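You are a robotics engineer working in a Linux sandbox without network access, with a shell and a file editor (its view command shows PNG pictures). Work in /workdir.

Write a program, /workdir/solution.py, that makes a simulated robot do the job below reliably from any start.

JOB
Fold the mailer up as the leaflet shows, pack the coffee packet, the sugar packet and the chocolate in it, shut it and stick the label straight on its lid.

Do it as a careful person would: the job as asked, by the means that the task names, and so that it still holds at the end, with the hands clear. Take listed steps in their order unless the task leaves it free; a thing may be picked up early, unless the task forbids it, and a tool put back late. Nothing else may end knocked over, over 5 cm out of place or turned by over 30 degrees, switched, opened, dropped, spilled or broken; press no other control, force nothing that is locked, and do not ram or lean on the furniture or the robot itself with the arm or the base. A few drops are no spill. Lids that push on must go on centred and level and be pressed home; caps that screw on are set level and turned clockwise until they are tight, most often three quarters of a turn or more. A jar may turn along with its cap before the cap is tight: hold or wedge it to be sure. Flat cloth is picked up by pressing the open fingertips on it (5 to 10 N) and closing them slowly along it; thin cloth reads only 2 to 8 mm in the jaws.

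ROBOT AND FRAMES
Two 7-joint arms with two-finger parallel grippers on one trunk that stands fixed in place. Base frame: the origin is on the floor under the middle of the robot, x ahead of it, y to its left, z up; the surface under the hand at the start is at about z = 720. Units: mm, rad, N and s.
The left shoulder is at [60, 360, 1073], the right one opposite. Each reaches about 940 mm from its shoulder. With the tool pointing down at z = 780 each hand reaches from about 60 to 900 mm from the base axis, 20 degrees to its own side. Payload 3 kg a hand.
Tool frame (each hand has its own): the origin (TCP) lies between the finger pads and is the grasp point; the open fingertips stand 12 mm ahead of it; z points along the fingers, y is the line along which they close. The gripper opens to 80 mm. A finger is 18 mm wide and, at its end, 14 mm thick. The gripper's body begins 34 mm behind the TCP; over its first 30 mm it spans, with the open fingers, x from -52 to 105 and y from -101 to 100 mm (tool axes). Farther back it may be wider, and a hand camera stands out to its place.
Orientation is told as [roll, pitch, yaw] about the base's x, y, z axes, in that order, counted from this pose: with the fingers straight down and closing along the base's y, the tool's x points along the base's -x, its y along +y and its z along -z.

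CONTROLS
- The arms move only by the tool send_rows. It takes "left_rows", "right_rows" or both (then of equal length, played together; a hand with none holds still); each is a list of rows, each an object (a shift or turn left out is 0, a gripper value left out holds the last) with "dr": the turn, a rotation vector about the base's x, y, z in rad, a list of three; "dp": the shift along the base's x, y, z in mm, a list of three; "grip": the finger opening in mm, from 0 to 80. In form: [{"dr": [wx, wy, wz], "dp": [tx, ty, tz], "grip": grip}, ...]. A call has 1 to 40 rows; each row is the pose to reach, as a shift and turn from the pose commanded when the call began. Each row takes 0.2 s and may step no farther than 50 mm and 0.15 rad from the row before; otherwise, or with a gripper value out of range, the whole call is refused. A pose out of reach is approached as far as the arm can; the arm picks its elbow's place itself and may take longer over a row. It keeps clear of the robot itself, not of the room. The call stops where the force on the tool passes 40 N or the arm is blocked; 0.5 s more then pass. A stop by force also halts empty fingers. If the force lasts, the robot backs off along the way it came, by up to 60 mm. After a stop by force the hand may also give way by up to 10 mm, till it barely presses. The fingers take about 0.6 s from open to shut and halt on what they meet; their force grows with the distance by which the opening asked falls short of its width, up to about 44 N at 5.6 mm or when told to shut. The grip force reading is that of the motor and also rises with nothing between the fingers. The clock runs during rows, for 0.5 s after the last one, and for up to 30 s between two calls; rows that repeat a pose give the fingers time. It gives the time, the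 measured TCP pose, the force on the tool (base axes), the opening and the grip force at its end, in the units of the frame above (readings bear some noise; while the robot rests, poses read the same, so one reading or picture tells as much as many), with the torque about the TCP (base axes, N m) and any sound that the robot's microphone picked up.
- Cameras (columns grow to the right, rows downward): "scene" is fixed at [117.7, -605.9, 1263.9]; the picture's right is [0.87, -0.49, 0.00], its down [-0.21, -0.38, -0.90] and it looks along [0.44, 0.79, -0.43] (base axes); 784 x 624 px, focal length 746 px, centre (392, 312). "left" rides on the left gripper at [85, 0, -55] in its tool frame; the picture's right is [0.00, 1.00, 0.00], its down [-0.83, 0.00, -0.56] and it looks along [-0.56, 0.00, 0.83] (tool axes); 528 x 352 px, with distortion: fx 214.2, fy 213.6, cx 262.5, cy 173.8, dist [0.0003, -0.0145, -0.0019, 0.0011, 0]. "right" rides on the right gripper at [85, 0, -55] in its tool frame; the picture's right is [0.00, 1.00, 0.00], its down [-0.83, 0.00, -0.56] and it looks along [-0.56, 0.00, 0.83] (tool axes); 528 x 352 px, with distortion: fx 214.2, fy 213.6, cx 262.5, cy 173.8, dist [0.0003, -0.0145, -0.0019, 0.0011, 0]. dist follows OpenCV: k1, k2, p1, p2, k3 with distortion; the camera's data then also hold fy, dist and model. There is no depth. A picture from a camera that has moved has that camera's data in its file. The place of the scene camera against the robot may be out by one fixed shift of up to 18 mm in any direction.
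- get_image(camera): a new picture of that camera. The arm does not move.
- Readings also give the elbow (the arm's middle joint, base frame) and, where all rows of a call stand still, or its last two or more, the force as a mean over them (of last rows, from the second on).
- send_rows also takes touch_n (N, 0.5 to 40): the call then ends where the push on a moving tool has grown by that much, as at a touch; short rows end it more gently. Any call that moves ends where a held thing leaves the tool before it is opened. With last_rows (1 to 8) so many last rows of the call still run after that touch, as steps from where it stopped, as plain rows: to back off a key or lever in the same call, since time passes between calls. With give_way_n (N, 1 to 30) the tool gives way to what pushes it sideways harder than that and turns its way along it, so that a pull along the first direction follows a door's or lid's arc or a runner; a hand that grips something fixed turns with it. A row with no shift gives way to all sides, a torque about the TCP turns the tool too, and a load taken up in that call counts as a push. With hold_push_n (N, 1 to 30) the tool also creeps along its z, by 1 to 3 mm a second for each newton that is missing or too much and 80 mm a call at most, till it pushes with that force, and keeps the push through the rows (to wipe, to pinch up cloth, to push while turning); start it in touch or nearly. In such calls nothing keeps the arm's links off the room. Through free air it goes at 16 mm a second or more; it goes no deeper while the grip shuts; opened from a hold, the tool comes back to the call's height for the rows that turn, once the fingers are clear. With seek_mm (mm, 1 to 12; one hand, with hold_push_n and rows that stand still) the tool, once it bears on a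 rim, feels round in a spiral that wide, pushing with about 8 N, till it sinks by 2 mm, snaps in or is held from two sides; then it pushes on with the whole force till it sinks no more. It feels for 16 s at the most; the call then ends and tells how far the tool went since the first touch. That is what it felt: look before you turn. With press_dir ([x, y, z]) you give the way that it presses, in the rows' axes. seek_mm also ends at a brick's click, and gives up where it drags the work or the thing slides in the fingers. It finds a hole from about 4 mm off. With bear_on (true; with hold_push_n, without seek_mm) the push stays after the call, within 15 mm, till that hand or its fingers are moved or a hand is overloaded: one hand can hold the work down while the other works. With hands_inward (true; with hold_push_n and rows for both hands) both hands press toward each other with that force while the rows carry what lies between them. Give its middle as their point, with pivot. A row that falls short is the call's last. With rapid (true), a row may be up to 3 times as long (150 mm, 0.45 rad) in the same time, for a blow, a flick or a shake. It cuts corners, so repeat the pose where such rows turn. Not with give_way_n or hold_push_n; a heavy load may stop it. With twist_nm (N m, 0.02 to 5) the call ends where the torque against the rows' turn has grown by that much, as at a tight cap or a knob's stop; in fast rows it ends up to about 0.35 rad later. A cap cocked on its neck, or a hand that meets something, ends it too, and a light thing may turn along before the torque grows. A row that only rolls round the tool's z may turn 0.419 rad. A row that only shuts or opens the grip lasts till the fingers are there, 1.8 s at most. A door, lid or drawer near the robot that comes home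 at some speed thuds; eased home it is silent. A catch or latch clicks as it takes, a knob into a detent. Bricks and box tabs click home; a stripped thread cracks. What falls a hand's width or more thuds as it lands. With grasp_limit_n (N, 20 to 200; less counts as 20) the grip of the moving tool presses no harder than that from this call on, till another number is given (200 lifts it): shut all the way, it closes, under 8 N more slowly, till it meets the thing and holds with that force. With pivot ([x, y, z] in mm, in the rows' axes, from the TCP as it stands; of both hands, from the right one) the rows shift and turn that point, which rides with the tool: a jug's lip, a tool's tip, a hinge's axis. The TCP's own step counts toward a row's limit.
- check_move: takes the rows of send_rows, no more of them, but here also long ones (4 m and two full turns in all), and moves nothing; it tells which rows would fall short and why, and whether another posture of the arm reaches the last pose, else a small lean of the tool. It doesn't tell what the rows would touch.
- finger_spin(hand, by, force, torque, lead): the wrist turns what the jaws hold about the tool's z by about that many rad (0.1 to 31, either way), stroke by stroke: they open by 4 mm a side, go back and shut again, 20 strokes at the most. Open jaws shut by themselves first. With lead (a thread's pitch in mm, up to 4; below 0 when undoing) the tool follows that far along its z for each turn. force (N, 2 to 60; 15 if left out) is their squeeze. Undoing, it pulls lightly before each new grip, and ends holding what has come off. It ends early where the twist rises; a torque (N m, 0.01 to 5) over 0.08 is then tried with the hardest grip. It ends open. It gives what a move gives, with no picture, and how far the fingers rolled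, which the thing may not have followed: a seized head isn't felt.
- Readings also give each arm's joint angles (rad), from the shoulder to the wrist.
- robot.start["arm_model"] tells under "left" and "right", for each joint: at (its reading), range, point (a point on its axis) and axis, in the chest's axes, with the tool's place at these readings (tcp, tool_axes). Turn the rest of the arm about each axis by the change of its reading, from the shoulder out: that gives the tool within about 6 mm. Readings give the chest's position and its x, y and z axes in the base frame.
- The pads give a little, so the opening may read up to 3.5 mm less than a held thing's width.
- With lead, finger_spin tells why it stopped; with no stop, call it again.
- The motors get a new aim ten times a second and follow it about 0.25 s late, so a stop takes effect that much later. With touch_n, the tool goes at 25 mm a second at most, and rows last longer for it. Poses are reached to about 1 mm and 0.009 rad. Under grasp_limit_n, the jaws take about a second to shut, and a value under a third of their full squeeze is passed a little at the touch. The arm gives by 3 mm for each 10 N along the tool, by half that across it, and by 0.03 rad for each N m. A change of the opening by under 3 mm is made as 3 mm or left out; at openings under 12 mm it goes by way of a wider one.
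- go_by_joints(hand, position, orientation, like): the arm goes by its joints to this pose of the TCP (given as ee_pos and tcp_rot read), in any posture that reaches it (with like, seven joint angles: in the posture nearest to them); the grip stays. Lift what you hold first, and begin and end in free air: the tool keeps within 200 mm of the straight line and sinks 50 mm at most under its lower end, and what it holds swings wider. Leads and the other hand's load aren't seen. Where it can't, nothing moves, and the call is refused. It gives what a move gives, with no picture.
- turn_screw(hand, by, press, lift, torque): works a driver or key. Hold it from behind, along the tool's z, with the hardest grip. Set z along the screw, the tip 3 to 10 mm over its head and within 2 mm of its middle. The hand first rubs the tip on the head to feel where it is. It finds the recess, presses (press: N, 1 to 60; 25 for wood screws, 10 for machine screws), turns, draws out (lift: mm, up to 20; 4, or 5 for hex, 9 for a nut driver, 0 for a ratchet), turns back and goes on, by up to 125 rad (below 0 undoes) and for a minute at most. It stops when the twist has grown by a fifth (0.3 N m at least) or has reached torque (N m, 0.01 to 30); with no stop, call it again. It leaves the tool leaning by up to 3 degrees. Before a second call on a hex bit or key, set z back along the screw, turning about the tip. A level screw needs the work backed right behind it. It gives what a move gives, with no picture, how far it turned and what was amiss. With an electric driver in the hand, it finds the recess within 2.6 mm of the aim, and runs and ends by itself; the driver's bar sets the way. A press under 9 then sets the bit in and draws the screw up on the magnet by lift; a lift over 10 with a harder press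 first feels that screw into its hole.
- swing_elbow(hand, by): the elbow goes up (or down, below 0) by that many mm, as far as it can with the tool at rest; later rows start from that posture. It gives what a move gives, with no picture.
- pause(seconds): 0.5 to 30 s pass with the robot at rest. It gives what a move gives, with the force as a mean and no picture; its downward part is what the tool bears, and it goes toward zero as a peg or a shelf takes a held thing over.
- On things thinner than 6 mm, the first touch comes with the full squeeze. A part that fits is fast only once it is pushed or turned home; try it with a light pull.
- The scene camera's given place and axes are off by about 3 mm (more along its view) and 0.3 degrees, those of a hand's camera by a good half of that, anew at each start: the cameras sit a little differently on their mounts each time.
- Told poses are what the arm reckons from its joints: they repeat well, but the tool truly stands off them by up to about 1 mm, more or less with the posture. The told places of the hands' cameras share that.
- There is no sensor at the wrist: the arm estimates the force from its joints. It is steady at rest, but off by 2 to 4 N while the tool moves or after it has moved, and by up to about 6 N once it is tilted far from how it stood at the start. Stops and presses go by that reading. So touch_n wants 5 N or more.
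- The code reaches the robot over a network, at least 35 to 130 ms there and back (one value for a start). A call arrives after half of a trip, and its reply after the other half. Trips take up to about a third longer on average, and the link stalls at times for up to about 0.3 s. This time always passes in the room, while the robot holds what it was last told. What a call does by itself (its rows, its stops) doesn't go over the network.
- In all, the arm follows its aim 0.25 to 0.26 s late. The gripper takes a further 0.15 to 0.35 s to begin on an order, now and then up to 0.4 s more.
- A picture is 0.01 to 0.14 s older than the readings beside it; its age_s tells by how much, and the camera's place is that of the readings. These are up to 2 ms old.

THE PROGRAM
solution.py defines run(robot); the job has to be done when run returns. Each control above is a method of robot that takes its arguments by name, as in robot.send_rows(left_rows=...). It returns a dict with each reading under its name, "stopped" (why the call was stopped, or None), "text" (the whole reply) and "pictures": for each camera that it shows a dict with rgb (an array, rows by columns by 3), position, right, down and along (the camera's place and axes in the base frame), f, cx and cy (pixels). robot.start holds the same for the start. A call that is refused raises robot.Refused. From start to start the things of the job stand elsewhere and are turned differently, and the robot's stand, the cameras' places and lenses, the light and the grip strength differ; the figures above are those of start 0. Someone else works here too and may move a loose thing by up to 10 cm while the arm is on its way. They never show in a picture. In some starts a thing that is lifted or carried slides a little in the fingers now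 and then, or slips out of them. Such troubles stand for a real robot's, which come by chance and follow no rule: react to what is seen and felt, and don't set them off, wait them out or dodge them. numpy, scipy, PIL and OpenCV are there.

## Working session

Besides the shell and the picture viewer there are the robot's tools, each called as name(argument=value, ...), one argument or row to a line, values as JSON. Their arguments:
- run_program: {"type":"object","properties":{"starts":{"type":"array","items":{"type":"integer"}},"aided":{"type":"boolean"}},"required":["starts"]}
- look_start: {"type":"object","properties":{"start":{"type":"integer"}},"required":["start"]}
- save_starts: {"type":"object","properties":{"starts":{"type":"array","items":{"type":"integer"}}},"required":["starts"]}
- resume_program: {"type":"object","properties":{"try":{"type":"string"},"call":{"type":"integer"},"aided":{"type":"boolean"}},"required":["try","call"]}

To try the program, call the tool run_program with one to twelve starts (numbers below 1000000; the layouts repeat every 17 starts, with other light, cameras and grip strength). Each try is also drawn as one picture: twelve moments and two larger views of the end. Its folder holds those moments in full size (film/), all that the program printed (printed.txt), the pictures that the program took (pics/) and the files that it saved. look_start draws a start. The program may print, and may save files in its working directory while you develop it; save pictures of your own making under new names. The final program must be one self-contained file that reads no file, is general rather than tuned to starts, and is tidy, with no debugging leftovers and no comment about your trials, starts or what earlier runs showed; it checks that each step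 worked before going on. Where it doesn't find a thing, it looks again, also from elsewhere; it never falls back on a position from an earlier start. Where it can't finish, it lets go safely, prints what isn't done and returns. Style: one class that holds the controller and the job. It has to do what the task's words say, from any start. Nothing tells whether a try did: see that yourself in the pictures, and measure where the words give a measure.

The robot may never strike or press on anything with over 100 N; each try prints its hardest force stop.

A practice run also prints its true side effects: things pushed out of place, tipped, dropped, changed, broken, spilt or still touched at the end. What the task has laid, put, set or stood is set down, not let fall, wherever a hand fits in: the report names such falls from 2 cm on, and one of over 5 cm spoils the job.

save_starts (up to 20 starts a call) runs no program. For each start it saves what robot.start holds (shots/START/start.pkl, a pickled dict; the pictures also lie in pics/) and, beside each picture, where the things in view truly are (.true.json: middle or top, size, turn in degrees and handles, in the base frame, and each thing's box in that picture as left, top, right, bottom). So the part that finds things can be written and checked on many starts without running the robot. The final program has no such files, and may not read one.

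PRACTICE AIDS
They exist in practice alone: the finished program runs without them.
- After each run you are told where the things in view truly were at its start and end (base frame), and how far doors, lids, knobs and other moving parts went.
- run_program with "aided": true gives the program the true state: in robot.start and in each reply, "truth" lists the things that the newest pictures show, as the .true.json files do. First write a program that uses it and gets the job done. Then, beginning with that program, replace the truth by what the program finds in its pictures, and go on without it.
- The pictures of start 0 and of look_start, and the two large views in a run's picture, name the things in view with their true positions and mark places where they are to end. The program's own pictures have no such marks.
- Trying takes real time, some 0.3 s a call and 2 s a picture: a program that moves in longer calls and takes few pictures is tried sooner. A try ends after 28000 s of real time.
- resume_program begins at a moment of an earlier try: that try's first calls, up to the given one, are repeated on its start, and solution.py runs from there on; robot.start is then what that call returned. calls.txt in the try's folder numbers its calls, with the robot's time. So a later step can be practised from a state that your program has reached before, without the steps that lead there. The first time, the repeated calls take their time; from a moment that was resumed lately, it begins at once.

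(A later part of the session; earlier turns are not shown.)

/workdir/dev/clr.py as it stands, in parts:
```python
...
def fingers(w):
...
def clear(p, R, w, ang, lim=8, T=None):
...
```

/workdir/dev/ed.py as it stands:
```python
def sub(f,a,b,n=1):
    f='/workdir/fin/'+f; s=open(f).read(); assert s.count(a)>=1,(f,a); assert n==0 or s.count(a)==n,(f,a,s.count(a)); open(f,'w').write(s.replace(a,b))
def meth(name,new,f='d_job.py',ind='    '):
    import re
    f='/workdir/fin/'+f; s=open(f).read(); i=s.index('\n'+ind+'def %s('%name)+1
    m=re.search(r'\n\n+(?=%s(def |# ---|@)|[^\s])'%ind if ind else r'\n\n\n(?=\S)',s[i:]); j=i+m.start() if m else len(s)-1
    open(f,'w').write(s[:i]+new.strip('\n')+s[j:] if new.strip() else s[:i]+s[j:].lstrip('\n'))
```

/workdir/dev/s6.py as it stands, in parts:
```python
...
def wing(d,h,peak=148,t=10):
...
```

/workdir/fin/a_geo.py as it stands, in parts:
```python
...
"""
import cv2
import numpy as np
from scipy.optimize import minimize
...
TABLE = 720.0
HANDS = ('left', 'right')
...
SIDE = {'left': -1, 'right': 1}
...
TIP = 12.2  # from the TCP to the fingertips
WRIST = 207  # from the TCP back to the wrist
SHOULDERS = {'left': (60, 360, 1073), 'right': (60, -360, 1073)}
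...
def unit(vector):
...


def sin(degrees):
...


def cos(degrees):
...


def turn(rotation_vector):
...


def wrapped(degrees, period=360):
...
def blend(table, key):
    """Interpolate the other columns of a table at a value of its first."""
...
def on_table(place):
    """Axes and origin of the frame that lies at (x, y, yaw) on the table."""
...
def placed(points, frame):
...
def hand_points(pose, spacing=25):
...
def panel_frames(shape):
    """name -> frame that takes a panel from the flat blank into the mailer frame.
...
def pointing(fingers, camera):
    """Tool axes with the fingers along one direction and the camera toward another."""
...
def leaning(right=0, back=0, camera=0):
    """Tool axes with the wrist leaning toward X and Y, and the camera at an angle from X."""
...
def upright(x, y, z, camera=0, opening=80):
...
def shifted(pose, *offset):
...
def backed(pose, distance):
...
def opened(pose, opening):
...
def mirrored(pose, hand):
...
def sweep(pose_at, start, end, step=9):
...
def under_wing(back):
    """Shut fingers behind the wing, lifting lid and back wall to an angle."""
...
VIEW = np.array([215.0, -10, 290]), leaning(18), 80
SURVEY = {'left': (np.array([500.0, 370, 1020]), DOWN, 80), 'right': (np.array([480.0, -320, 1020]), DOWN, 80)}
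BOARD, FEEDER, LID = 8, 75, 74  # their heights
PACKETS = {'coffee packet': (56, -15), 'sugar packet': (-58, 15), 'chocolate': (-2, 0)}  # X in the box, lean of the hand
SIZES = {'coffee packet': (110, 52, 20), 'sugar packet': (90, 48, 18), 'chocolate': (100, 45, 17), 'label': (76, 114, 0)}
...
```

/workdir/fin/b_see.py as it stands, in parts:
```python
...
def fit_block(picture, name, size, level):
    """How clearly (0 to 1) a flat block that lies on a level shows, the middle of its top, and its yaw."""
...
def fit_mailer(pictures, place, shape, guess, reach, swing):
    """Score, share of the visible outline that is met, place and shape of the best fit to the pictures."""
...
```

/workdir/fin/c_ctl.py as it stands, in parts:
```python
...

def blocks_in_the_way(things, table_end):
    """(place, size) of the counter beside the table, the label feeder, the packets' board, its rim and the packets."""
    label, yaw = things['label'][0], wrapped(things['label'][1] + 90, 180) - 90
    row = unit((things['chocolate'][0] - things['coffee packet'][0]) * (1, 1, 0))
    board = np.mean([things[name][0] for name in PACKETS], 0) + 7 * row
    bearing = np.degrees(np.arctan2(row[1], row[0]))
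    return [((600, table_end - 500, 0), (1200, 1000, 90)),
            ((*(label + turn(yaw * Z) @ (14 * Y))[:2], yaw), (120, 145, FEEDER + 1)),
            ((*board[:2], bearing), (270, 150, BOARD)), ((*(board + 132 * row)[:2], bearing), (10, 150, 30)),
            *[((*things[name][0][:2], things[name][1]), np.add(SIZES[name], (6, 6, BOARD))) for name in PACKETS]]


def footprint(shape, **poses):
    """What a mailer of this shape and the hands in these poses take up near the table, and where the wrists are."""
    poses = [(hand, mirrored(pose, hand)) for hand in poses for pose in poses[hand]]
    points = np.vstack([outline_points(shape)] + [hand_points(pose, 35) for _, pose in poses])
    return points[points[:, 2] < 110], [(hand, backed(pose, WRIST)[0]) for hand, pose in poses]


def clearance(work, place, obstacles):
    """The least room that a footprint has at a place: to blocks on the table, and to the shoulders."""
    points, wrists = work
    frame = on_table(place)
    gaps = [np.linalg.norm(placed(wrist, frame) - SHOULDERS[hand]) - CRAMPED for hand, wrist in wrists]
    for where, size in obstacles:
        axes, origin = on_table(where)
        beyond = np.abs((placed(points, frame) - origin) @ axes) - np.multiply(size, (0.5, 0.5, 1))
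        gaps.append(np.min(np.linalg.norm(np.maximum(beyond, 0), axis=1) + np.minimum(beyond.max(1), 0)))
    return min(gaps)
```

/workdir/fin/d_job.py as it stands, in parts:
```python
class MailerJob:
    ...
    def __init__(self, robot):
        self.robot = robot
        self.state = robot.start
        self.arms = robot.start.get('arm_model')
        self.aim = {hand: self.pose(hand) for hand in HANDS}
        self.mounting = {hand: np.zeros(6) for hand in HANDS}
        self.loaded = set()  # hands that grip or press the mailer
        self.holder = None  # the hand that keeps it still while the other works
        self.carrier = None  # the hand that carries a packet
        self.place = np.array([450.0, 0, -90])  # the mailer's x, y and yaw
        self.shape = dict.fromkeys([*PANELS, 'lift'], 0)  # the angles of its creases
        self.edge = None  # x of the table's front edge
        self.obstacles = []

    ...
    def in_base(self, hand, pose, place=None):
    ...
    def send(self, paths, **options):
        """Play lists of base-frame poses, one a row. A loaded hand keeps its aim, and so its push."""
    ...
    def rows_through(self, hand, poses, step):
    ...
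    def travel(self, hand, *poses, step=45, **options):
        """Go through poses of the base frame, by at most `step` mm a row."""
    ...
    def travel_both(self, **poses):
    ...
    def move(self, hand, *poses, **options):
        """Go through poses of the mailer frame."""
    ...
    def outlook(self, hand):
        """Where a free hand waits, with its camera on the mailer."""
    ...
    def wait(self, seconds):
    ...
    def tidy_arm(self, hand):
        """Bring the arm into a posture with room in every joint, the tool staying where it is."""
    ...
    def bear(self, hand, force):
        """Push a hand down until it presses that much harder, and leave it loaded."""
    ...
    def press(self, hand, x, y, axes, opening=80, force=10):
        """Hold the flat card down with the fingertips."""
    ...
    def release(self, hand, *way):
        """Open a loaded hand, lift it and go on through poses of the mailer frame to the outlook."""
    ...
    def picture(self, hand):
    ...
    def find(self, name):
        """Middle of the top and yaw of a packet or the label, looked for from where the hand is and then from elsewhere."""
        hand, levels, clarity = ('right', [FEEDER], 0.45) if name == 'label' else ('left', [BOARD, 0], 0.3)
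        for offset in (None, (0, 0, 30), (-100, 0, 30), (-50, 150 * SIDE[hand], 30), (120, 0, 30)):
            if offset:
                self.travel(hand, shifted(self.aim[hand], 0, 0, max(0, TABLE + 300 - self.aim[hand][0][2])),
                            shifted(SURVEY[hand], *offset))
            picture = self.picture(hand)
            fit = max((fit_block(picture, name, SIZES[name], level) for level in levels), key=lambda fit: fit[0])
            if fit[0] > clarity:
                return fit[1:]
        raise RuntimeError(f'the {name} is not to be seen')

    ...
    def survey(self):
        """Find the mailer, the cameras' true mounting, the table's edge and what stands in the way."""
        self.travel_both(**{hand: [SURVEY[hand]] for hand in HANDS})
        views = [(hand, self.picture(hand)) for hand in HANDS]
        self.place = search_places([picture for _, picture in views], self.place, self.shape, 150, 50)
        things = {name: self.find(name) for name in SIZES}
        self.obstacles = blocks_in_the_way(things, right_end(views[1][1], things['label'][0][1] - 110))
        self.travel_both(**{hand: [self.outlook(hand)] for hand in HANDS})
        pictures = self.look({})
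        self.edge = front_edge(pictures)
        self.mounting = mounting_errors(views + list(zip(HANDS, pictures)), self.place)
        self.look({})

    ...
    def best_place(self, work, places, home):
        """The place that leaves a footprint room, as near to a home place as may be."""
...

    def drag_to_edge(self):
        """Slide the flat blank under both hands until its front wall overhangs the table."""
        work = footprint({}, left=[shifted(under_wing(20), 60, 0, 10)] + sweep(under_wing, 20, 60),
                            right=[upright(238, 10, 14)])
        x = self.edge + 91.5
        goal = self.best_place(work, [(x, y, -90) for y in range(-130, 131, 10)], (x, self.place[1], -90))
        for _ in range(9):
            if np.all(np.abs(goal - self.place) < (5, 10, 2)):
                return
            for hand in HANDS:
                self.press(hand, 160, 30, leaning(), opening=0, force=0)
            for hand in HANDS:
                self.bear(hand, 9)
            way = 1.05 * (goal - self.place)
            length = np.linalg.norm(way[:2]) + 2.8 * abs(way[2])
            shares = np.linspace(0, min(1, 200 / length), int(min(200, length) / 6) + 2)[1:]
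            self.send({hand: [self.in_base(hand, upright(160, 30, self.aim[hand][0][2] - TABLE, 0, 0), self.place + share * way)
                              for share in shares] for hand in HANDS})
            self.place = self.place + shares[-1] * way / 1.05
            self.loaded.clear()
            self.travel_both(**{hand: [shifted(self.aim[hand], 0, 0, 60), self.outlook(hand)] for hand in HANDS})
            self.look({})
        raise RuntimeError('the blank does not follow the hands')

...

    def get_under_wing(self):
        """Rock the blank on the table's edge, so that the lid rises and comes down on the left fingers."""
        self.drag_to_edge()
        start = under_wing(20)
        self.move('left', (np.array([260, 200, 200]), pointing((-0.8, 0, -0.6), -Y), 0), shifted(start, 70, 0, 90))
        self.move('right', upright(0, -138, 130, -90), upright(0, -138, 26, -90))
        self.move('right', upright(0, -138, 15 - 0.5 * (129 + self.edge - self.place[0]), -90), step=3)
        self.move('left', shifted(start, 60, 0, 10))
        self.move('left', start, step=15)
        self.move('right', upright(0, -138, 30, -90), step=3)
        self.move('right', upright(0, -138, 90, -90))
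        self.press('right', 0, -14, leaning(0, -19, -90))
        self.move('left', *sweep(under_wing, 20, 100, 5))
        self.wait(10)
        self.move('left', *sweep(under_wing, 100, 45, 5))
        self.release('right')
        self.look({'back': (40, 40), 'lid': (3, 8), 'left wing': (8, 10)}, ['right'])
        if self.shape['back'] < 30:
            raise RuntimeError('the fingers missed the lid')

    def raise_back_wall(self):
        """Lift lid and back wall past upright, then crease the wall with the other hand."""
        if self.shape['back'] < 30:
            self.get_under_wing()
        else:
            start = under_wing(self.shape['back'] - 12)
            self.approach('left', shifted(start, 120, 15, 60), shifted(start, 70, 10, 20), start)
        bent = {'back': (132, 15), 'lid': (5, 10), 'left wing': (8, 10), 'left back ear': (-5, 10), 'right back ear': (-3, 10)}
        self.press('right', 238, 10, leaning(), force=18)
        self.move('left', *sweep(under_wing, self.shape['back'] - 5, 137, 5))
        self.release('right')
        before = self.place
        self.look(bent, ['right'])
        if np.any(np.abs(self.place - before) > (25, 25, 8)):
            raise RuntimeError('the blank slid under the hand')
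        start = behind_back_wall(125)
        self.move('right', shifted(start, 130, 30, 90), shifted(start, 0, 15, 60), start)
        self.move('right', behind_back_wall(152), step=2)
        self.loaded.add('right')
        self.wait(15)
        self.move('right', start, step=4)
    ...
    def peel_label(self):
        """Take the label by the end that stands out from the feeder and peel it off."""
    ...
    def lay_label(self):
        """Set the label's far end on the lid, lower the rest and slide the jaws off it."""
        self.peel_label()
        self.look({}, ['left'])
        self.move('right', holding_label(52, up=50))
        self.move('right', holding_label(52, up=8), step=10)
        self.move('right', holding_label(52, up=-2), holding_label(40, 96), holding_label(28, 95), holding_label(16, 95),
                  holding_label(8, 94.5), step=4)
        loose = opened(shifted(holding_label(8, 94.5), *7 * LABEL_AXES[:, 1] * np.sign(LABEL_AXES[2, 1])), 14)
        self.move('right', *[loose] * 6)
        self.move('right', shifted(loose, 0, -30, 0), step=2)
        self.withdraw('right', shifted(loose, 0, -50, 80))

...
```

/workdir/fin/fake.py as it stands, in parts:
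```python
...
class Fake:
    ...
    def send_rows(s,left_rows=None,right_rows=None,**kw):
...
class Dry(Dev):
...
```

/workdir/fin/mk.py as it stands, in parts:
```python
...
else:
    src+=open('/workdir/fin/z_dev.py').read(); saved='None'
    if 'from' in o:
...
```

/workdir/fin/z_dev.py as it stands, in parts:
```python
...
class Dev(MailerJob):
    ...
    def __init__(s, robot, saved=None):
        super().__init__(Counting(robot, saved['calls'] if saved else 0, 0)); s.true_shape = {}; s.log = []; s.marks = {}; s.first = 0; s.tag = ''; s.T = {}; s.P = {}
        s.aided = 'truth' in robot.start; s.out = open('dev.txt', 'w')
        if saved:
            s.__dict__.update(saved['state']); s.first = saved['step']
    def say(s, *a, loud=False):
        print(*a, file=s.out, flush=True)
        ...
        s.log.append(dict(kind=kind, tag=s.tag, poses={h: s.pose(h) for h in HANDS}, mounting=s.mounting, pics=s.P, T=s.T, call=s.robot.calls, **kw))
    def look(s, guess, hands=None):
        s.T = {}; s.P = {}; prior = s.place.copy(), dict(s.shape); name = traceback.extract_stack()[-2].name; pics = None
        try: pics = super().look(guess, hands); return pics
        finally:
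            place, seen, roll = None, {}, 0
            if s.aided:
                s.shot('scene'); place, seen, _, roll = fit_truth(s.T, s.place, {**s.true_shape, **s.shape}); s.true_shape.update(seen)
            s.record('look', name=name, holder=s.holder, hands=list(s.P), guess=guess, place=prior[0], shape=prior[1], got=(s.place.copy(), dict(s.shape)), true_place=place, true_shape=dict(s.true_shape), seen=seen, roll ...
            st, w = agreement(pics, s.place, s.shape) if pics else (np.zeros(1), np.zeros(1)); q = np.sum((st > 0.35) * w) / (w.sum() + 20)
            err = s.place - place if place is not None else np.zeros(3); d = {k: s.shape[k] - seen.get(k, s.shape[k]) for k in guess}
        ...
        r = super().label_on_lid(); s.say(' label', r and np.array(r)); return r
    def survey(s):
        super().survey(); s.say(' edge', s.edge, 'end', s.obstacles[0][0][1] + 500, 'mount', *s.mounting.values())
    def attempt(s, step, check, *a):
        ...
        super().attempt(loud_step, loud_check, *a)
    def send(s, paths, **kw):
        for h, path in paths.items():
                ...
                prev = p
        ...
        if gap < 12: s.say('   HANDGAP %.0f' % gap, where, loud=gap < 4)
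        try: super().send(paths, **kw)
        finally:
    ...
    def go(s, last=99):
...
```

```bash
cd /workdir/fin; cp -r /workdir/fin /workdir/fin_089; cat /workdir/dev/ed.py; cat fake.py; PYTHONPATH=/workdir/dev python - <<'E'
from ed import *
sub('a_geo.py','import cv2\n','import re\n\nimport cv2\n')
meth('under_wing','''def under_wing(back, contact=None):
    """Shut fingers under the wing, lifting lid and back wall to an angle; `contact` is their point on the wing."""
    pitch, lag, skew, x, y, lid = blend([(28, 5, 22, 8, 121, 222, 9), (40, 2, 22, 6, 121, 222, 11), (50, -2, 18, 0, 121, 222, 10),
                                         (65, -22, 10, 0, 112, 222, 7), (80, -32, 0, 0, 107, 211, 5),
                                         (140, -35, 0, 0, 107, 181, 8)], back)
    x, y = (x, y) if contact is None else contact
    frames = panel_frames({'back': back, 'lid': lid, 'right wing': 0.6 * (x - 94)})
    axes = frames['lid'][0] @ turn(-lag * X) @ turn(skew * Z) @ pointing((-cos(pitch), 0, -sin(pitch)), Z)
    return placed((x, y, -1.5), frames['right wing']) - axes @ FINGER_CORNER, axes, 0
''','a_geo.py','')
sub('a_geo.py','WRIST = 207','FINGER_CORNER = np.array([9, -14, TIP])  # a corner of the shut fingers, in tool axes\nWRIST = 207')
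meth('send','''    def send(self, paths, resume=True, **options):
        """Play lists of base-frame poses, one a row. A loaded hand keeps its aim, and so its push."""
        paths = {**{hand: [opened(self.aim[hand], None)] for hand in self.loaded}, **paths}
        count = max(map(len, paths.values()))
        paths = {hand: path + path[-1:] * (count - len(path)) for hand, path in paths.items()}
        still = {hand for hand in paths if np.array_equal(paths[hand][-1][0], self.aim[hand][0])}
        for first in range(0, count, 40):
            part = {hand: path[first:first + 40] for hand, path in paths.items()}
            rows = {f'{hand}_rows': [self.row(hand, pose) for pose in part[hand]] for hand in part}
            self.state = self.robot.send_rows(**rows, **options)
            self.aim.update({hand: part[hand][-1] for hand in part})
            stopped, short = self.state['stopped'], 'out of reach' in self.state['text']
            if stopped or short:
                break
        for hand in paths:
            if hand not in self.loaded or stopped:
                self.aim[hand] = self.pose(hand)
        if stopped and 'as much as' not in stopped:
            where = re.search(r'row (\\d+) \\((\\w+) hand', stopped)
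            harmless = self.loaded - {self.holder} if 'left the tool' in stopped else self.loaded & still
            if not (resume and where and where[2] in harmless):
                raise RuntimeError(stopped)
            done = min(count, first + int(where[1])) - 1
            self.send({hand: self.rows_through(hand, paths[hand][done:], 45) for hand in paths}, False, **options)
        elif short and max(np.linalg.norm(self.pose(hand)[0] - paths[hand][-1][0]) for hand in paths) > 15:
            raise RuntimeError('a pose is out of reach')
''')
sub('z_dev.py','def send(s, paths, **kw):','def send(s, paths, resume=True, **kw):\n        if not resume: s.say("   RESUME c%d" % s.robot.calls, s.state["stopped"][:70], loud=True)')
sub('z_dev.py','try: super().send(paths, **kw)','try: super().send(paths, resume, **kw)')
meth('press','''    def press(self, hand, x, y, axes, opening=80, force=10, slack=16):
        """Hold the card down with the fingertips, the last `slack` mm of the way slowly."""
        pose = np.array([x, y, 10.0]), axes, opening
        self.move(hand, shifted(pose, 0, 0, 80))
        self.tidy_arm(hand)
        self.move(hand, shifted(pose, 0, 0, slack))
        self.move(hand, pose, step=2, touch_n=8)
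        self.bear(hand, force)

    def slide(self, goal, hands):
        """Take the mailer toward a place with hands that press on it."""
        way = goal - self.place
        length = np.linalg.norm(way[:2]) + 2.8 * abs(way[2])
        places = self.place + np.linspace(0, min(1, 200 / (length + 1e-9)), int(min(200, length) / 6) + 2)[1:, None] * way
        axes, origin = on_table(self.place)
        poses = {hand: mirrored(((self.aim[hand][0] - origin) @ axes, axes.T @ self.aim[hand][1], None), hand) for hand in hands}
        self.send({hand: [self.in_base(hand, poses[hand], place) for place in places] for hand in hands})
        self.place = places[-1]
''')
meth('look','''    def match(self, guess, hands):
        """Fit the mailer to pictures from where the hands are. `guess` gives (expected angle, spread) for creases that may have moved."""
        pictures = [self.picture(hand) for hand in hands]
        fit = fit_mailer(pictures, self.place, self.shape, guess, *((10, 2) if self.holder else (35, 6)))
        if fit[1] < 0.7 and not self.holder and not self.loaded:
            fit = max(fit, fit_mailer(pictures, self.place, self.shape, guess, 150, 44), key=lambda fit: fit[0])
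        if fit[1] < 0.45:
            return None
        self.place, self.shape = fit[2:]
        if len(hands) == 1 and self.shape['front'] > 45:  # from one side, a standing box looks a little too near
            self.place[1] += 2 * SIDE[hands[0]]
        return pictures

    def look(self, guess, hands=None):
        """Find the mailer from the outlooks, or else from near them."""
        hands = hands or [hand for hand in HANDS if hand not in self.loaded]
        for offset in (None, (-30, 0, 40), (50, 0, 20)):
            for hand in hands:
                if offset:
                    self.travel(hand, shifted(self.outlook(hand), *offset))
                self.tidy_arm(hand)
            pictures = self.match(guess, hands)
            if pictures:
                return pictures
        raise RuntimeError('the mailer is not to be seen')
''')
sub('z_dev.py','''    def look(s, guess, hands=None):
        s.T = {}; s.P = {}; prior = s.place.copy(), dict(s.shape); name = traceback.extract_stack()[-2].name; pics = None
        try: pics = super().look(guess, hands); return pics''','''    def match(s, guess, hands):
        s.T = {}; s.P = {}; prior = s.place.copy(), dict(s.shape); name = next(f.name for f in traceback.extract_stack()[-2::-1] if f.name != 'look'); pics = None
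        try: pics = super().match(guess, hands); return pics''')
meth('drag_to_edge','''    def drag_to_edge(self):
        """Slide the flat blank under both hands until its front wall overhangs the table."""
        work = footprint({}, left=[shifted(under_wing(28), 60, 0, 10)] + sweep(under_wing, 28, 60),
                         right=[ROCKING, (np.array([0, -28, 14]), leaning(0, -19, -90), 80)])
        x = self.edge + 91.5
        goal = self.best_place(work, [(x, y, -90) for y in range(-130, 131, 10)], (x, self.place[1], -90))
        for _ in range(9):
            if np.all(np.abs(goal - self.place) < (5, 15, 3)):
                return
            for hand in HANDS:
                self.press(hand, 160, 30, leaning(), opening=0, force=0)
            for hand in HANDS:
                self.bear(hand, 9)
            self.slide(self.place + 1.05 * (goal - self.place), HANDS)
            self.loaded.clear()
            self.travel_both(**{hand: [shifted(self.aim[hand], 0, 0, 60), self.outlook(hand)] for hand in HANDS})
            self.look({})
        raise RuntimeError('the blank does not follow the hands')
''')
sub('a_geo.py',"SURVEY = {","ROCKING = upright(0, -138, 15, -90)  # fingertips on the rim of the flat front wall\nSURVEY = {")
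meth('get_under_wing','''    def get_under_wing(self):
        """Rock the blank on the table's edge, so that the lid rises and comes down on the left fingers."""
        self.drag_to_edge()
        start = shifted(under_wing(28), 0, -8, 0)
        self.move('left', (np.array([260, 200, 200]), pointing((-0.8, 0, -0.6), -Y), 0), shifted(start, 70, 0, 90))
        self.tidy_arm('left')
        self.move('right', shifted(ROCKING, 0, 0, 115), shifted(ROCKING, 0, 0, 11))
        self.move('right', shifted(ROCKING, 0, 0, -0.5 * (129 + self.edge - self.place[0])), step=3)
        self.move('left', shifted(start, 60, 0, 10))
        self.move('left', start, step=15)
        self.move('right', shifted(ROCKING, 0, 0, 15), step=3)
        self.move('right', shifted(ROCKING, 0, 0, 75))
        self.press('right', 0, -20, leaning(0, -19, -90), slack=36)
        self.place = self.place - (8, 2, 0)
        if not self.match({'back': (25, 12), 'lid': (9, 8), 'left wing': (16, 12)}, ['left']) or self.shape['back'] < 16:
            raise RuntimeError('the fingers missed the lid')

    def start_back_crease(self):
        """Lift the lid off the left fingers' resting place to upright, so that it stays half raised."""
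        self.get_under_wing()
        axes, origin = on_table(self.place)
        corner = (self.aim['left'][0] + self.aim['left'][1] @ (FINGER_CORNER * (1, -1, 1)) - origin) @ axes
        turned, shift = panel_frames(self.shape)['left wing']
        contact = ((corner - shift) @ turned)[:2] * (-1, 1)
        self.contact = contact
        if contact[0] > 140 or not 195 < contact[1] < 248:
            raise RuntimeError('the wing lies badly on the fingers')

        def lifting(back):
            return under_wing(back, contact + np.interp(back, (28, 100), (0, 1)) * np.array([1, 4]))
        self.move('left', *sweep(lifting, 30, 100, 5))
        self.wait(10)
        self.move('left', *sweep(lifting, 100, 38, 5))
        work = footprint({'back': 47}, left=sweep(under_wing, 38, 137), right=[upright(238, 10, 14)])
        x = max(self.edge + 130, 420)
        self.slide(self.best_place(work, [(x + dx, y, -90) for dx in range(-40, 21, 10) for y in range(-130, 131, 10)],
                                   (x, self.place[1], -90)), HANDS)
        self.release('right')
        self.look({'back': (40, 40), 'lid': (3, 8), 'left wing': (8, 12)}, ['right'])
        if self.shape['back'] < 33:
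            raise RuntimeError('the lid fell back')
''')
sub('d_job.py','''        if self.shape['back'] < 30:
            self.get_under_wing()
        else:
            start = under_wing(self.shape['back'] - 12)''','''        if self.shape['back'] < 38:
            self.start_back_crease()
        else:
            start = under_wing(self.shape['back'] - 10)''')
sub('z_dev.py',"    def survey(s):","    def start_back_crease(s):\n        try: super().start_back_crease()\n        finally: s.say(' contact', getattr(s, 'contact', None))\n    def survey(s):")
sub('d_job.py',"""        hand, levels, clarity = ('right', [FEEDER], 0.45) if name == 'label' else ('left', [BOARD, 0], 0.3)""","""        hand, level, clarity = ('right', FEEDER, 0.45) if name == 'label' else ('left', BOARD, 0.3)""")
sub('d_job.py',"""            fit = max((fit_block(picture, name, SIZES[name], level) for level in levels), key=lambda fit: fit[0])
""","""            fit = fit_block(picture, name, SIZES[name], level)
            if name in PACKETS and self.obstacles and distances(fit[1][None] * (1, 1, 0), *self.obstacles['board'])[0] > 0:
                fit = fit_block(picture, name, SIZES[name], 0)
""")
meth('blocks_in_the_way','''def blocks_in_the_way(things, table_end):
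    """name -> (place, size) of the blocks that stand for what is on and beside the table."""
    label, yaw = things['label'][0], wrapped(things['label'][1] + 90, 180) - 90
    row = unit((things['chocolate'][0] - things['coffee packet'][0]) * (1, 1, 0))
    board = np.mean([things[name][0] for name in PACKETS], 0) + 7 * row
    bearing = np.degrees(np.arctan2(row[1], row[0]))
    return {'counter': ((600, table_end - 500, 0), (1200, 1000, 90)),
            'feeder': ((*(label + turn(yaw * Z) @ (14 * Y))[:2], yaw), (120, 145, FEEDER + 1)),
            'board': ((*board[:2], bearing), (270, 150, BOARD)),
            'rim of the board': ((*(board + 132 * row)[:2], bearing), (10, 150, 30)),
            **{name: ((*things[name][0][:2], things[name][1]), np.add(SIZES[name], (6, 6, BOARD))) for name in PACKETS}}


def distances(points, place, size):
    """How far base-frame points are from a block that stands on the table; negative inside it."""
    axes, origin = on_table(place)
    beyond = np.abs((points - origin) @ axes) - np.multiply(size, (0.5, 0.5, 1))
    return np.linalg.norm(np.maximum(beyond, 0), axis=1) + np.minimum(beyond.max(1), 0)
''','c_ctl.py','')
sub('d_job.py',"distances(fit[1][None] * (1, 1, 0), *self.obstacles['board'])","distances([(*fit[1][:2], TABLE)], *self.obstacles['board'])")
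sub('c_ctl.py','''    for where, size in obstacles:
        axes, origin = on_table(where)
        beyond = np.abs((placed(points, frame) - origin) @ axes) - np.multiply(size, (0.5, 0.5, 1))
        gaps.append(np.min(np.linalg.norm(np.maximum(beyond, 0), axis=1) + np.minimum(beyond.max(1), 0)))
    return min(gaps)''','''    return min(gaps + [distances(placed(points, frame), *block).min() for block in obstacles.values()])''')
sub('d_job.py','self.obstacles = []','self.obstacles = {}')
sub('z_dev.py',"s.obstacles[0][0][1] + 500","s.obstacles['counter'][0][1] + 500")
sub('z_dev.py',"s.first = saved['step']","s.first = saved['step']\n            if isinstance(s.obstacles, list): s.obstacles = dict(zip(['counter', 'feeder', 'board', 'rim of the board', *PACKETS], s.obstacles))")
sub('d_job.py',"""        self.peel_label()
        self.look({}, ['left'])
""","""        self.peel_label()
        before = self.place
        self.look({}, ['left'])
        if np.all(np.abs(self.place - before) < (10, 10, 3)):
            self.place = before
""")
E
./mk.py
```

```text
def sub(f,a,b,n=1):
    f='/workdir/fin/'+f; s=open(f).read(); assert s.count(a)>=1,(f,a); assert n==0 or s.count(a)==n,(f,a,s.count(a)); open(f,'w').write(s.replace(a,b))
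def meth(name,new,f='d_job.py',ind='    '):
    import re
    f='/workdir/fin/'+f; s=open(f).read(); i=s.index('\n'+ind+'def %s('%name)+1
    m=re.search(r'\n\n+(?=%s(def |# ---|@)|[^\s])'%ind if ind else r'\n\n\n(?=\S)',s[i:]); j=i+m.start() if m else len(s)-1
    open(f,'w').write(s[:i]+new.strip('\n')+s[j:] if new.strip() else s[:i]+s[j:].lstrip('\n'))
# offline dry run with a fake robot: catches plain errors and prints clearance warnings
import sys,pickle,time; sys.path.insert(0,'/workdir/dev'); import cam
exec(open('/workdir/solution.py').read())
EDGE={0:291,1:330,2:335,3:330,4:239,5:322,6:237,7:339,8:340,9:260,10:342,11:310,12:245,13:295,14:275,15:242,16:240}
END={0:-436,10:-489,15:-489,7:-635,4:-639}
class Fake:
    class Refused(Exception): pass
    def __init__(s,n):
        s.n=n; s.start=cam.start(n); s.st=dict(s.start); s.T=cam.truth(n); s.rows=0
    def send_rows(s,left_rows=None,right_rows=None,**kw):
        st=dict(s.st); st['stopped']=None; st['text']=''
        for h,rows in (('left',left_rows),('right',right_rows)):
            if rows:
                assert len(rows)<=40; p=np.zeros(3); r=Rotation.identity()
                for row in rows:
                    assert np.linalg.norm(row['dp']-p)<=50; q=Rotation.from_rotvec(row['dr']); assert (q*r.inv()).magnitude()<=0.15; p=np.array(row['dp']); r=q
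                    if 'grip' in row: assert 0<=row['grip']<=80,row; st[h+'_gripper_width']=row['grip']
                st[h+'_ee_pos']=st[h+'_ee_pos']+p; st[h+'_tcp_rot']=(r*Rotation.from_euler('xyz',st[h+'_tcp_rot'])).as_euler('xyz'); n=len(rows)
        st['time']+=0.2*n+0.6; s.st=st; return st
    def go_by_joints(s,**kw): return s.st
class Dry(Dev):
    def look(s,guess,hands=None):
        s.shape.update({k:v[0] for k,v in guess.items()}); name=traceback.extract_stack()[-2].name
        for k in guess:
            for key,v in {'back_wall_stands':{'back':88},'flap_is_up':{'outer wall':46},'wing_is_back':{'wing':-52},'ears_are_folded':{'ear':86},'ear_is_folded':{'ear':86},'back_wall_is_square':{'back':86},'side_wall_is_locked':{'outer wall':90},'wing_is_in':{'wing':87},'tuck_is_bent':{'tuck':66},'lid_is_shut':{'lid':91}}.get(name,{}).items():
                if k.endswith(key): s.shape[k]=v
        if name=='get_under_wing': s.place=s.place-(14,0,0)
        if name=='back_wall_stands': s.place=s.place-(18,0,0)
    def find(s,name): t=s.robot.r.T[name]; return np.array(t['centre'])+SIZES[name][2]/2*Z,t['yaw']
    def survey(s):
        T=s.robot.r.T; n=s.robot.r.n; s.edge=EDGE[n]; s.place=np.array([*T['mailer']['centre'][:2],T['mailer']['yaw']])
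        things={k:s.find(k) for k in SIZES}; s.obstacles=blocks_in_the_way(things,END.get(n,things['label'][0][1]-190))
        s.travel_both(**{h:[s.outlook(h)] for h in HANDS})
    def bear(s,h,f): s.loaded.add(h)
    def seize(s,h,*a,**k): s.grip(h,3)
    def width(s,h): return max(3,super().width(h))
    def shot(s,c): return s.robot.start['pictures'][c]
    def is_packed(s,n): super().is_packed(n); return True
    def label_on_lid(s): return 19,0,0
    def hold(s,h,work,*a):
        super().hold(h,work,*a); s.notes.append('%s%s:%.0f'%(h[0],s.place.round().astype(int).tolist(),clearance(work,s.place,s.obstacles)))
    def send(s,paths,**kw):
        where='%s:%d'%next((f.name,f.lineno) for f in traceback.extract_stack()[::-1] if f.name not in SKIP)
        for h,path in paths.items():
            d=min(np.linalg.norm(backed(p,207)[0]-SHOULDERS[h]) for p in path)
            if d<305: s.warn[where+h[0]+' W']=min(round(d),s.warn.get(where+h[0]+' W',999))
            P=np.vstack([hand_points(opened(p,s.width(h) if p[2] is None else p[2]),30) for p in path])-TABLE*Z
            obs=[o for k,o in enumerate(s.obstacles) if not (k>=2 and s.tag in (6,7,8)) and not (k==1 and s.tag==10)]
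            if obs:
                c=clearance((P,[]),(0,0,0),obs)
                if c<8: s.warn[where+h[0]+' C']=min(round(c),s.warn.get(where+h[0]+' C',999))
        MailerJob.send(s,paths,**kw) if FAST else super().send(paths,**kw)
import os; os.chdir('/tmp'); FAST=len(sys.argv)>2
for n in sys.argv[1:]:
    t=time.time(); D=Dry(Fake(int(n))); D.warn={}; D.notes=[]; D.go(); print(n,'%.0fs'%(time.time()-t),round(D.state['time']),D.robot.calls,*D.notes,'\n   ',D.warn)
```

```bash
cd /workdir/fin; export OMP_NUM_THREADS=1 OPENBLAS_NUM_THREADS=1; python - <<'E'
s=open('fake.py').read()
s=s.replace("    def look(s,guess,hands=None):\n        s.shape.update({k:v[0] for k,v in guess.items()}); name=traceback.extract_stack()[-2].name","    def match(s,guess,hands):\n        s.shape.update({k:v[0] for k,v in guess.items()}); name=next(f.name for f in traceback.extract_stack()[-2::-1] if f.name!='look')")
s=s.replace("        if name=='get_under_wing': s.place=s.place-(14,0,0)\n        if name=='back_wall_stands': s.place=s.place-(18,0,0)\n","        if name=='start_back_crease': s.notes.append('bw%s'%s.place.round().astype(int).tolist())\n        if name=='get_under_wing': s.notes.append('rock%s'%s.place.round().astype(int).tolist()); s.shape['back']=28\n        if name=='back_wall_stands': s.place=s.place-(18,0,0)\n        return [1]\n")
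s=s.replace("obs=[o for k,o in enumerate(s.obstacles) if","obs={n:o for k,(n,o) in enumerate(s.obstacles.items()) if").replace("s.tag==10)]","s.tag==10)}")
s=s.replace("EDGE={0:291,1:330,2:335,3:330,4:239,5:322,","EDGE={0:291,1:339,2:342,3:339,4:239,5:339,").replace("9:260","9:290").replace("12:245","12:289")
s=s.replace("def send(s,paths,**kw):","def send(s,paths,resume=True,**kw):").replace("D.go();","D.go(int(os.environ.get('LAST',99)));")
open('fake.py','w').write(s)
E
grep -h " edge" ../runs/089_start*/dev.txt | cut -c1-30; (LAST=2 python fake.py 0 1 2 3 4 5 6 7 8 > /tmp/f1.txt 2>&1 &  LAST=2 python fake.py 9 10 11 12 13 14 15 16 > /tmp/f2.txt 2>&1; wait); sleep 5; cat /tmp/f1.txt /tmp/f2.txt | grep -v DONE
```

```text
 edge 290.5 end -436.369953277
 edge 339.5 end -587.491003467
 edge 341.5 end -486.883452677
 edge 287.5 end -438.744693450
 edge 342.5 end -489.791331621
 edge 338.5 end -487.233693533
 edge 239.5 end -639.058777010
 edge 339.5 end -638.128396486
 edge 237.5 end -637.185057400
 edge 289.5 end -586.254345605
0 2s 157 102 rock[371, 56, -92] bw[391, 30, -90] r[441, 30, -90]:19 
    {'slide:829r C': -10}
1 2s 154 99 rock[419, -84, -90] bw[469, -90, -90] l[469, -30, -90]:21 
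    {}
2 2s 157 102 rock[423, 14, -91] bw[462, -10, -90] l[472, 100, -90]:20 
    {'start_back_crease:1090l C': 8, 'start_back_crease:1092l C': 8}
3 2s 152 99 rock[420, 18, -89] bw[439, 20, -90] r[469, 10, -90]:44 
    {}
4 2s 154 100 rock[320, -29, -90] bw[400, -50, -90] l[470, -70, -85]:21 
    {'raise_back_wall:1111l C': 6}
5 2s 157 102 rock[419, -125, -92] bw[459, -130, -90] l[469, -70, -90]:30 
    {}
6 4s 157 102 rock[317, 11, -90] bw[390, -110, -90] l[450, -40, -95]:8 
    {}
7 2s 153 102 rock[420, -74, -90] bw[449, -130, -90] l[469, -70, -90]:30 
    {}
8 2s 157 101 rock[420, -138, -89] bw[470, -130, -90] l[470, -40, -90]:22 
    {'get_under_wing:1066r W': 304}
9 2s 153 100 rock[371, -32, -90] bw[420, -20, -90] l[470, 30, -90]:29 
    {'raise_back_wall:1111l C': 5}
10 2s 156 96 rock[422, 122, -90] bw[472, 80, -90] r[472, 40, -90]:37 
    {'raise_back_wall:1111l C': 7}
11 2s 157 104 rock[390, 6, -90] bw[400, -130, -90] l[470, 10, -90]:22 
    {}
12 2s 151 98 rock[371, 77, -90] bw[390, 70, -90] r[440, 30, -90]:21 
    {}
13 2s 152 97 rock[376, 28, -90] bw[405, 20, -90] r[455, 10, -90]:21 
    {}
14 2s 153 102 rock[354, -32, -90] bw[380, -20, -90] l[450, -10, -90]:22 
    {}
15 2s 155 99 rock[322, 3, -90] bw[390, 10, -90] r[440, 20, -90]:19 
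    {}
16 2s 157 99 rock[320, -4, -89] bw[430, 70, -90] r[470, 60, -90]:27 
    {'raise_back_wall:1111l C': 5}
```

```bash
cd /workdir/fin; export OMP_NUM_THREADS=1 OPENBLAS_NUM_THREADS=1; cat > /tmp/t1.py <<'E'
import sys; sys.argv=['x']
exec(open('/workdir/fin/fake.py').read())
work = footprint({}, left=[shifted(under_wing(28), 60, 0, 10)] + sweep(under_wing, 28, 60), right=[ROCKING, (np.array([0, -28, 14]), leaning(0, -19, -90), 80)])
for b in (28,34,40,46,52,60,70,90,120,137):
    P=hand_points(under_wing(b),10); k=P[:,2].argmin(); print(b,under_wing(b)[0],P[k], backed(under_wing(b),207)[0])
for n in (0,2,4,6,8,10,16):
    D=Dry(Fake(n)); D.warn={}; D.notes=[]; D.survey(); x=D.edge+91.5
    print(n,D.place)
    for y in range(-130,131,40):
        fr=on_table((x,y,-90)); print('  ',y,{k[:5]:round(distances(placed(work[0],fr),*b).min()) for k,b in D.obstacles.items() if distances(placed(work[0],fr),*b).min()<30},round(clearance(work,(x,y,-90),D.obstacles)))
E
python /tmp/t1.py
```

```text
28 [131.3 211.3  84.6] [181.8 126.2  31.8] [335.5 234.4 109.5]
34 [131.4 200.8  99.9] [179.4 122.1  35.9] [336.5 219.4 121. ]
40 [131.4 188.6 113.8] [177.  118.   39.5] [337.2 204.  130.6]
46 [132.  176.6 125. ] [170.  115.4  39. ] [338.8 184.4 129. ]
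52 [130.8 164.8 134.4] [227.9 120.4  34.2] [337.1 176.6 122.4]
60 [124.3 150.9 144.6] [212.3 140.   28.1] [323.9 195.9 113.4]
70 [117.6 128.6 153. ] [194.3 160.4  32.4] [304.7 211.6 122.2]
90 [112.6  75.7 153.5] [158.4  76.8  51.1] [287.1 186.4 164.2]
120 [112.2   6.1 123.7] [158.3  61.4  37.7] [283.8  98.5 193.3]
137 [112.  -20.6  94.5] [217.7 -45.7  29.3] [281.9  47.5 191.2]
0 [459. 109. -54.]
   -130 {'feede': -39} -39
   -90 {'feede': -53} -53
   -50 {'feede': -53} -53
   -10 {'feede': -34} -34
   30 {'feede': 3, 'board': 29, 'sugar': 25} 3
   70 {'board': 23, 'sugar': 13, 'choco': 28} 13
   110 {'board': 23, 'coffe': 26, 'sugar': 11, 'choco': 25} 11
2 [490. 107. -69.]
   -130 {'feede': -47} -47
   -90 {'feede': -57} -57
   -50 {'feede': -29, 'coffe': 30} -29
   -10 {'feede': 11, 'coffe': 16} 11
   30 {'board': 23, 'coffe': 14, 'sugar': 16} 14
   70 {'board': 23, 'coffe': 13, 'sugar': 9} 9
   110 {'board': 23, 'coffe': 10, 'sugar': 5} 5
4 [374. -87. -97.]
   -130 {'board': 23, 'sugar': 7} -14
   -90 {'board': 23, 'sugar': 5} 5
   -50 {'board': 23, 'coffe': 22, 'sugar': 5, 'choco': 29} 5
   -10 {'board': -3, 'coffe': 12, 'sugar': 9, 'choco': 28} -3
   30 {'board': -3, 'coffe': 6, 'sugar': 9, 'choco': 20} -3
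   70 {'board': -6, 'rim o': 29, 'coffe': 2, 'sugar': 5, 'choco': 5} -6
   110 {'board': -6, 'rim o': 0, 'coffe': -22, 'sugar': -24, 'choco': -3} -24
6 [405. -47. -94.]
   -130 {'feede': 18, 'board': 23, 'coffe': 29, 'sugar': 18} -15
   -90 {'board': 23, 'coffe': 29, 'sugar': 5} 5
   -50 {'board': 23, 'coffe': 22, 'sugar': 5} 5
   -10 {'board': 20, 'coffe': 18, 'sugar': 5} 5
   30 {'board': 18, 'coffe': 6, 'sugar': 11} 6
   70 {'board': -5, 'coffe': 0, 'sugar': 8, 'choco': 29} -5
   110 {'board': -6, 'coffe': -22, 'sugar': -2, 'choco': 25} -22
8 [ 511.  -18. -105.]
   -130 {'feede': 18, 'coffe': 20} 18
   -90 {'board': 23, 'coffe': 6} 6
   -50 {'board': 23, 'coffe': 7, 'sugar': 23} 7
   -10 {'board': 23, 'coffe': 9, 'sugar': 19} 9
   30 {'board': 23, 'coffe': 10, 'sugar': 18} 10
   70 {'board': 21, 'coffe': 9, 'sugar': 19} 9
   110 {'board': -6, 'coffe': 4, 'sugar': 17} -6
10 [502.  31. -99.]
   -130 {'feede': -52} -52
   -90 {'feede': -58} -58
   -50 {'feede': -24, 'board': 25, 'sugar': 25} -24
   -10 {'feede': 15, 'board': 23, 'coffe': 28, 'sugar': 5} 5
   30 {'board': 23, 'coffe': 22, 'sugar': 5} 5
   70 {'board': 23, 'coffe': 17, 'sugar': 5} 5
   110 {'board': 14, 'coffe': 14, 'sugar': 9, 'choco': 28} 9
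16 [ 402.   37. -101.]
   -130 {'feede': -55} -55
   -90 {'feede': -28} -28
   -50 {'feede': 12} 12
   -10 {'coffe': 30, 'sugar': 27} 27
   30 {'board': 23, 'coffe': 26, 'sugar': 12} 12
   70 {'board': 23, 'coffe': 26, 'sugar': 5} 5
   110 {'board': 23, 'coffe': 19, 'sugar': 5} 5
```

```bash
cd /workdir/fin; export OMP_NUM_THREADS=1 OPENBLAS_NUM_THREADS=1; PYTHONPATH=/workdir/dev python - <<'E'
from ed import *
sub('a_geo.py','''[(28, 5, 22, 8, 121, 222, 9), (40, 2, 22, 6, 121, 222, 11), (50, -2, 18, 0, 121, 222, 10),
                                         (65, -22, 10, 0, 112, 222, 7), (80, -32, 0, 0, 107, 211, 5),
                                         (140, -35, 0, 0, 107, 181, 8)]''','''[(28, 3, 27, 8, 121, 222, 9), (40, 2, 25, 6, 121, 222, 11), (50, -2, 24, 0, 121, 222, 10),
                                         (65, -20, 21, 0, 113, 222, 7), (80, -32, 5, 0, 107, 211, 5),
                                         (140, -35, 0, 0, 107, 181, 8)]''')
sub('d_job.py',"self.press(hand, 160, 30, leaning(), opening=0, force=0)","self.press(hand, 160, 30, leaning(camera=-90), opening=0, force=0)")
E
./mk.py; python /tmp/t1.py | head -10;  (LAST=2 python fake.py 0 1 2 3 4 5 6 7 8 > /tmp/f1.txt 2>&1 &  LAST=2 python fake.py 9 10 11 12 13 14 15 16 > /tmp/f2.txt 2>&1; wait); sleep 3; cat /tmp/f1.txt /tmp/f2.txt | grep -v DONE; python fake.py 0 | tail -8
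```

```text
28 [131.  211.   82.7] [182.2 207.3  28.7] [335.7 237.4  98.3]
34 [131.2 200.6  98.5] [178.8 117.9  39.5] [336.5 221.8 114.8]
40 [131.4 188.6 112.9] [177.  114.2  42.4] [337.2 204.8 128.9]
46 [132.  176.6 123.6] [170.  108.5  43. ] [338.8 184.8 126.9]
52 [131.  164.9 132.5] [228.2 108.9  38.5] [337.3 174.7 120. ]
60 [125.2 151.  141.9] [369.2 197.3  22.1] [326.  187.  107.1]
70 [118.5 129.3 150.3] [338.7 239.8  26.2] [307.6 202.7 109. ]
90 [112.6  76.8 152.5] [158.4  70.4  50.4] [287.1 188.  155.1]
120 [112.2   6.6 123.6] [158.3  59.5  36. ] [283.8 101.1 190.5]
137 [112.  -20.5  94.5] [217.7 -45.9  29.4] [281.9  48.  190.9]
0 2s 160 100 rock[373, 47, -90] bw[391, 30, -90] r[441, 30, -90]:19 
    {'slide:829r C': -6}
1 2s 158 99 rock[419, -94, -90] bw[469, -90, -90] l[469, -30, -90]:21 
    {}
2 2s 161 100 rock[423, -7, -91] bw[462, -10, -90] l[472, 100, -90]:20 
    {}
3 2s 157 98 rock[420, -3, -89] bw[429, 0, -90] l[469, 90, -90]:24 
    {}
4 2s 158 100 rock[320, -29, -90] bw[380, -40, -90] l[470, -70, -85]:21 
    {'get_under_wing:1069l C': 6, 'start_back_crease:1090l C': -1, 'start_back_crease:1092l C': -3, 'raise_back_wall:1111l C': -4, 'raise_back_wall:1127l C': 7}
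5 2s 160 100 rock[419, -114, -92] bw[429, -130, -90] l[469, -70, -90]:30 
    {}
6 4s 163 103 rock[317, 32, -90] bw[380, -130, -90] l[450, -40, -95]:8 
    {'get_under_wing:1069l C': 8, 'start_back_crease:1090l C': 4, 'start_back_crease:1092l C': 4}
7 2s 158 103 rock[420, -126, -90] bw[469, -130, -90] l[469, -70, -90]:30 
    {}
8 2s 161 100 rock[420, -138, -89] bw[470, -130, -90] l[470, -40, -90]:22 
    {'get_under_wing:1066r W': 304}
9 2s 159 102 rock[371, -43, -90] bw[410, -110, -90] l[470, 30, -90]:29 
    {'start_back_crease:1090l C': 0, 'start_back_crease:1092l C': 1, 'raise_back_wall:1111l C': -4}
10 2s 164 97 rock[422, 122, -90] bw[432, -50, -90] l[472, 80, -90]:17 
    {'get_under_wing:1069l C': 8, 'start_back_crease:1090l C': 6, 'start_back_crease:1092l C': 7}
11 2s 162 104 rock[390, 16, -90] bw[420, -130, -90] l[470, 10, -90]:22 
    {}
12 2s 156 97 rock[371, 56, -90] bw[400, 50, -90] r[440, 30, -90]:21 
    {}
13 2s 156 98 rock[376, 7, -90] bw[395, 10, -90] r[455, 10, -90]:21 
    {}
14 2s 160 110 rock[354, -32, -90] bw[380, -130, -90] l[450, -10, -90]:22 
    {}
15 4s 160 101 rock[322, 14, -90] bw[390, 0, -90] l[410, 100, -95]:13 
    {}
16 2s 160 99 rock[320, -25, -89] bw[390, 50, -90] r[470, 60, -90]:27 
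    {'raise_back_wall:1111l C': 4}
DONE
0 13s 730 485 rock[373, 47, -90] bw[391, 30, -90] r[441, 30, -90]:19 r[441, 30, -90]:19 l[431, 130, -95]:17 l[431, 130, -95]:15 r[471, -10, -90]:23 r[470, 0, -90]:35 
    {'slide:829r C': -6}
```

```bash
cd /workdir/fin; export OMP_NUM_THREADS=1 OPENBLAS_NUM_THREADS=1; PYTHONPATH=/workdir/dev python - <<'E'
from ed import *
meth('under_wing','''def under_wing(back, contact=None):
    """Shut fingers under the wing, lifting lid and back wall to an angle; `contact` is their point on the wing."""
    pitch, skew, lag, x, y, lid = blend([(28, 6, 10, 24, 121, 222, 9), (40, 2, 8, 24, 121, 222, 11), (50, -2, 8, 22, 121, 222, 10),
                                         (65, -20, 10, 14, 113, 222, 7), (80, -32, 4, 3, 107, 211, 5),
                                         (140, -35, 0, 0, 107, 181, 8)], back)
    x, y = (x, y) if contact is None else contact
    frames = panel_frames({'back': back, 'lid': lid, 'right wing': 0.6 * (x - 94)})
    axes = frames['lid'][0] @ turn(skew * Z) @ pointing((-cos(pitch), 0, -sin(pitch)), Z) @ turn(lag * Z)
    return placed((x, y, -1.5), frames['right wing']) - axes @ FINGER_CORNER, axes, 0
''','a_geo.py','')
E
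./mk.py; python /tmp/t1.py | head -10;  (LAST=2 python fake.py 0 1 2 3 4 5 6 7 8 > /tmp/f1.txt 2>&1 &  LAST=2 python fake.py 9 10 11 12 13 14 15 16 > /tmp/f2.txt 2>&1; wait); sleep 3; cat /tmp/f1.txt /tmp/f2.txt | grep -v DONE
```

```text
28 [132.2 210.8  85. ] [188.7 208.1  36.5] [335.  226.3 123.8]
34 [132.  200.4 100.1] [181.3 118.5  41.3] [336.  213.6 132.9]
40 [131.7 188.4 113.9] [179.7 114.7  44.2] [336.6 200.9 140.8]
46 [131.1 177.1 125.1] [179.7 113.3  46.7] [336.1 194.3 148.3]
52 [129.1 165.8 134.9] [178.5 114.4  48.2] [333.3 193.9 153.4]
60 [122.4 151.5 145.5] [172.  122.9  49. ] [320.6 210.1 156.9]
70 [115.8 128.9 153.5] [156.  130.1  48.8] [303.1 217.  159.2]
90 [111.4  76.2 153.4] [165.4  73.2  55.1] [285.7 185.9 174.2]
120 [111.7   6.3 123.8] [161.2  59.4  38.3] [283.3  96.3 196.6]
137 [111.9 -20.6  94.5] [217.7 -46.3  29.7] [281.8  47.  191.6]
0 2s 161 101 rock[371, 108, -92] bw[421, 130, -90] r[481, 120, -90]:21 
    {}
1 2s 156 100 rock[419, -52, -90] bw[469, -50, -90] l[469, -20, -90]:26 
    {}
2 2s 158 97 rock[423, 108, -91] bw[472, 110, -90] r[472, 50, -90]:40 
    {}
3 2s 157 98 rock[420, 28, -89] bw[469, 60, -90] r[469, 30, -90]:46 
    {}
4 2s 156 100 rock[320, -82, -90] bw[390, -80, -90] l[470, -70, -85]:21 
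    {'get_under_wing:1066r W': 281}
5 2s 160 101 rock[419, -72, -92] bw[469, -70, -90] l[469, -30, -90]:41 
    {}
6 4s 158 101 rock[317, -52, -90] bw[410, -50, -90] l[450, -40, -95]:8 
    {'get_under_wing:1066r W': 299}
7 2s 156 100 rock[420, -42, -90] bw[469, -40, -90] l[469, -30, -90]:22 
    {}
8 2s 158 99 rock[420, -22, -89] bw[470, -20, -90] l[470, -10, -90]:38 
    {}
9 2s 157 100 rock[371, -32, -90] bw[420, -10, -90] l[470, 30, -90]:29 
    {}
10 2s 157 97 rock[422, 28, -90] bw[472, 50, -90] r[472, 20, -90]:52 
    {}
11 2s 158 101 rock[390, -15, -90] bw[440, -20, -90] l[470, 10, -90]:22 
    {}
12 2s 155 100 rock[371, 98, -90] bw[420, 120, -90] r[480, 110, -90]:23 
    {}
13 2s 156 99 rock[376, 28, -90] bw[425, 60, -90] r[475, 40, -90]:21 
    {}
14 2s 158 101 rock[354, -32, -90] bw[420, -30, -90] l[450, -10, -90]:22 
    {}
15 2s 157 100 rock[322, 98, -90] bw[390, 100, -90] r[460, 60, -95]:21 
    {}
16 2s 159 99 rock[320, 38, -89] bw[420, 70, -90] r[470, 60, -90]:27 
    {}
```

```bash
cd /workdir/fin; export OMP_NUM_THREADS=1 OPENBLAS_NUM_THREADS=1; PYTHONPATH=/workdir/dev python - <<'E'
from ed import *
sub('d_job.py',"shifted(ROCKING, 0, 0, 115), shifted(ROCKING, 0, 0, 11)","shifted(ROCKING, 0, 0, 55), shifted(ROCKING, 0, 0, 11)")
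sub('d_job.py',"shifted(ROCKING, 0, 0, 75)","shifted(ROCKING, 0, 0, 55)")
sub('d_job.py',"right=[ROCKING, (np.array([0, -28, 14]), leaning(0, -19, -90), 80)]","right=[shifted(ROCKING, 0, 0, 55), (np.array([0, -20, 90]), leaning(0, -19, -90), 80)]")
E
./mk.py strict=1 last=1; LAST=1 python fake.py 4 6 8
```

```text
DONE
4 1s 132 78 rock[320, -61, -90] bw[390, -60, -90] 
    {'get_under_wing:1066r W': 292}
DONE
6 1s 133 79 rock[317, -52, -90] bw[410, -50, -90] 
    {'get_under_wing:1066r W': 297}
DONE
8 1s 133 77 rock[420, -22, -89] bw[470, -20, -90] 
    {}
```

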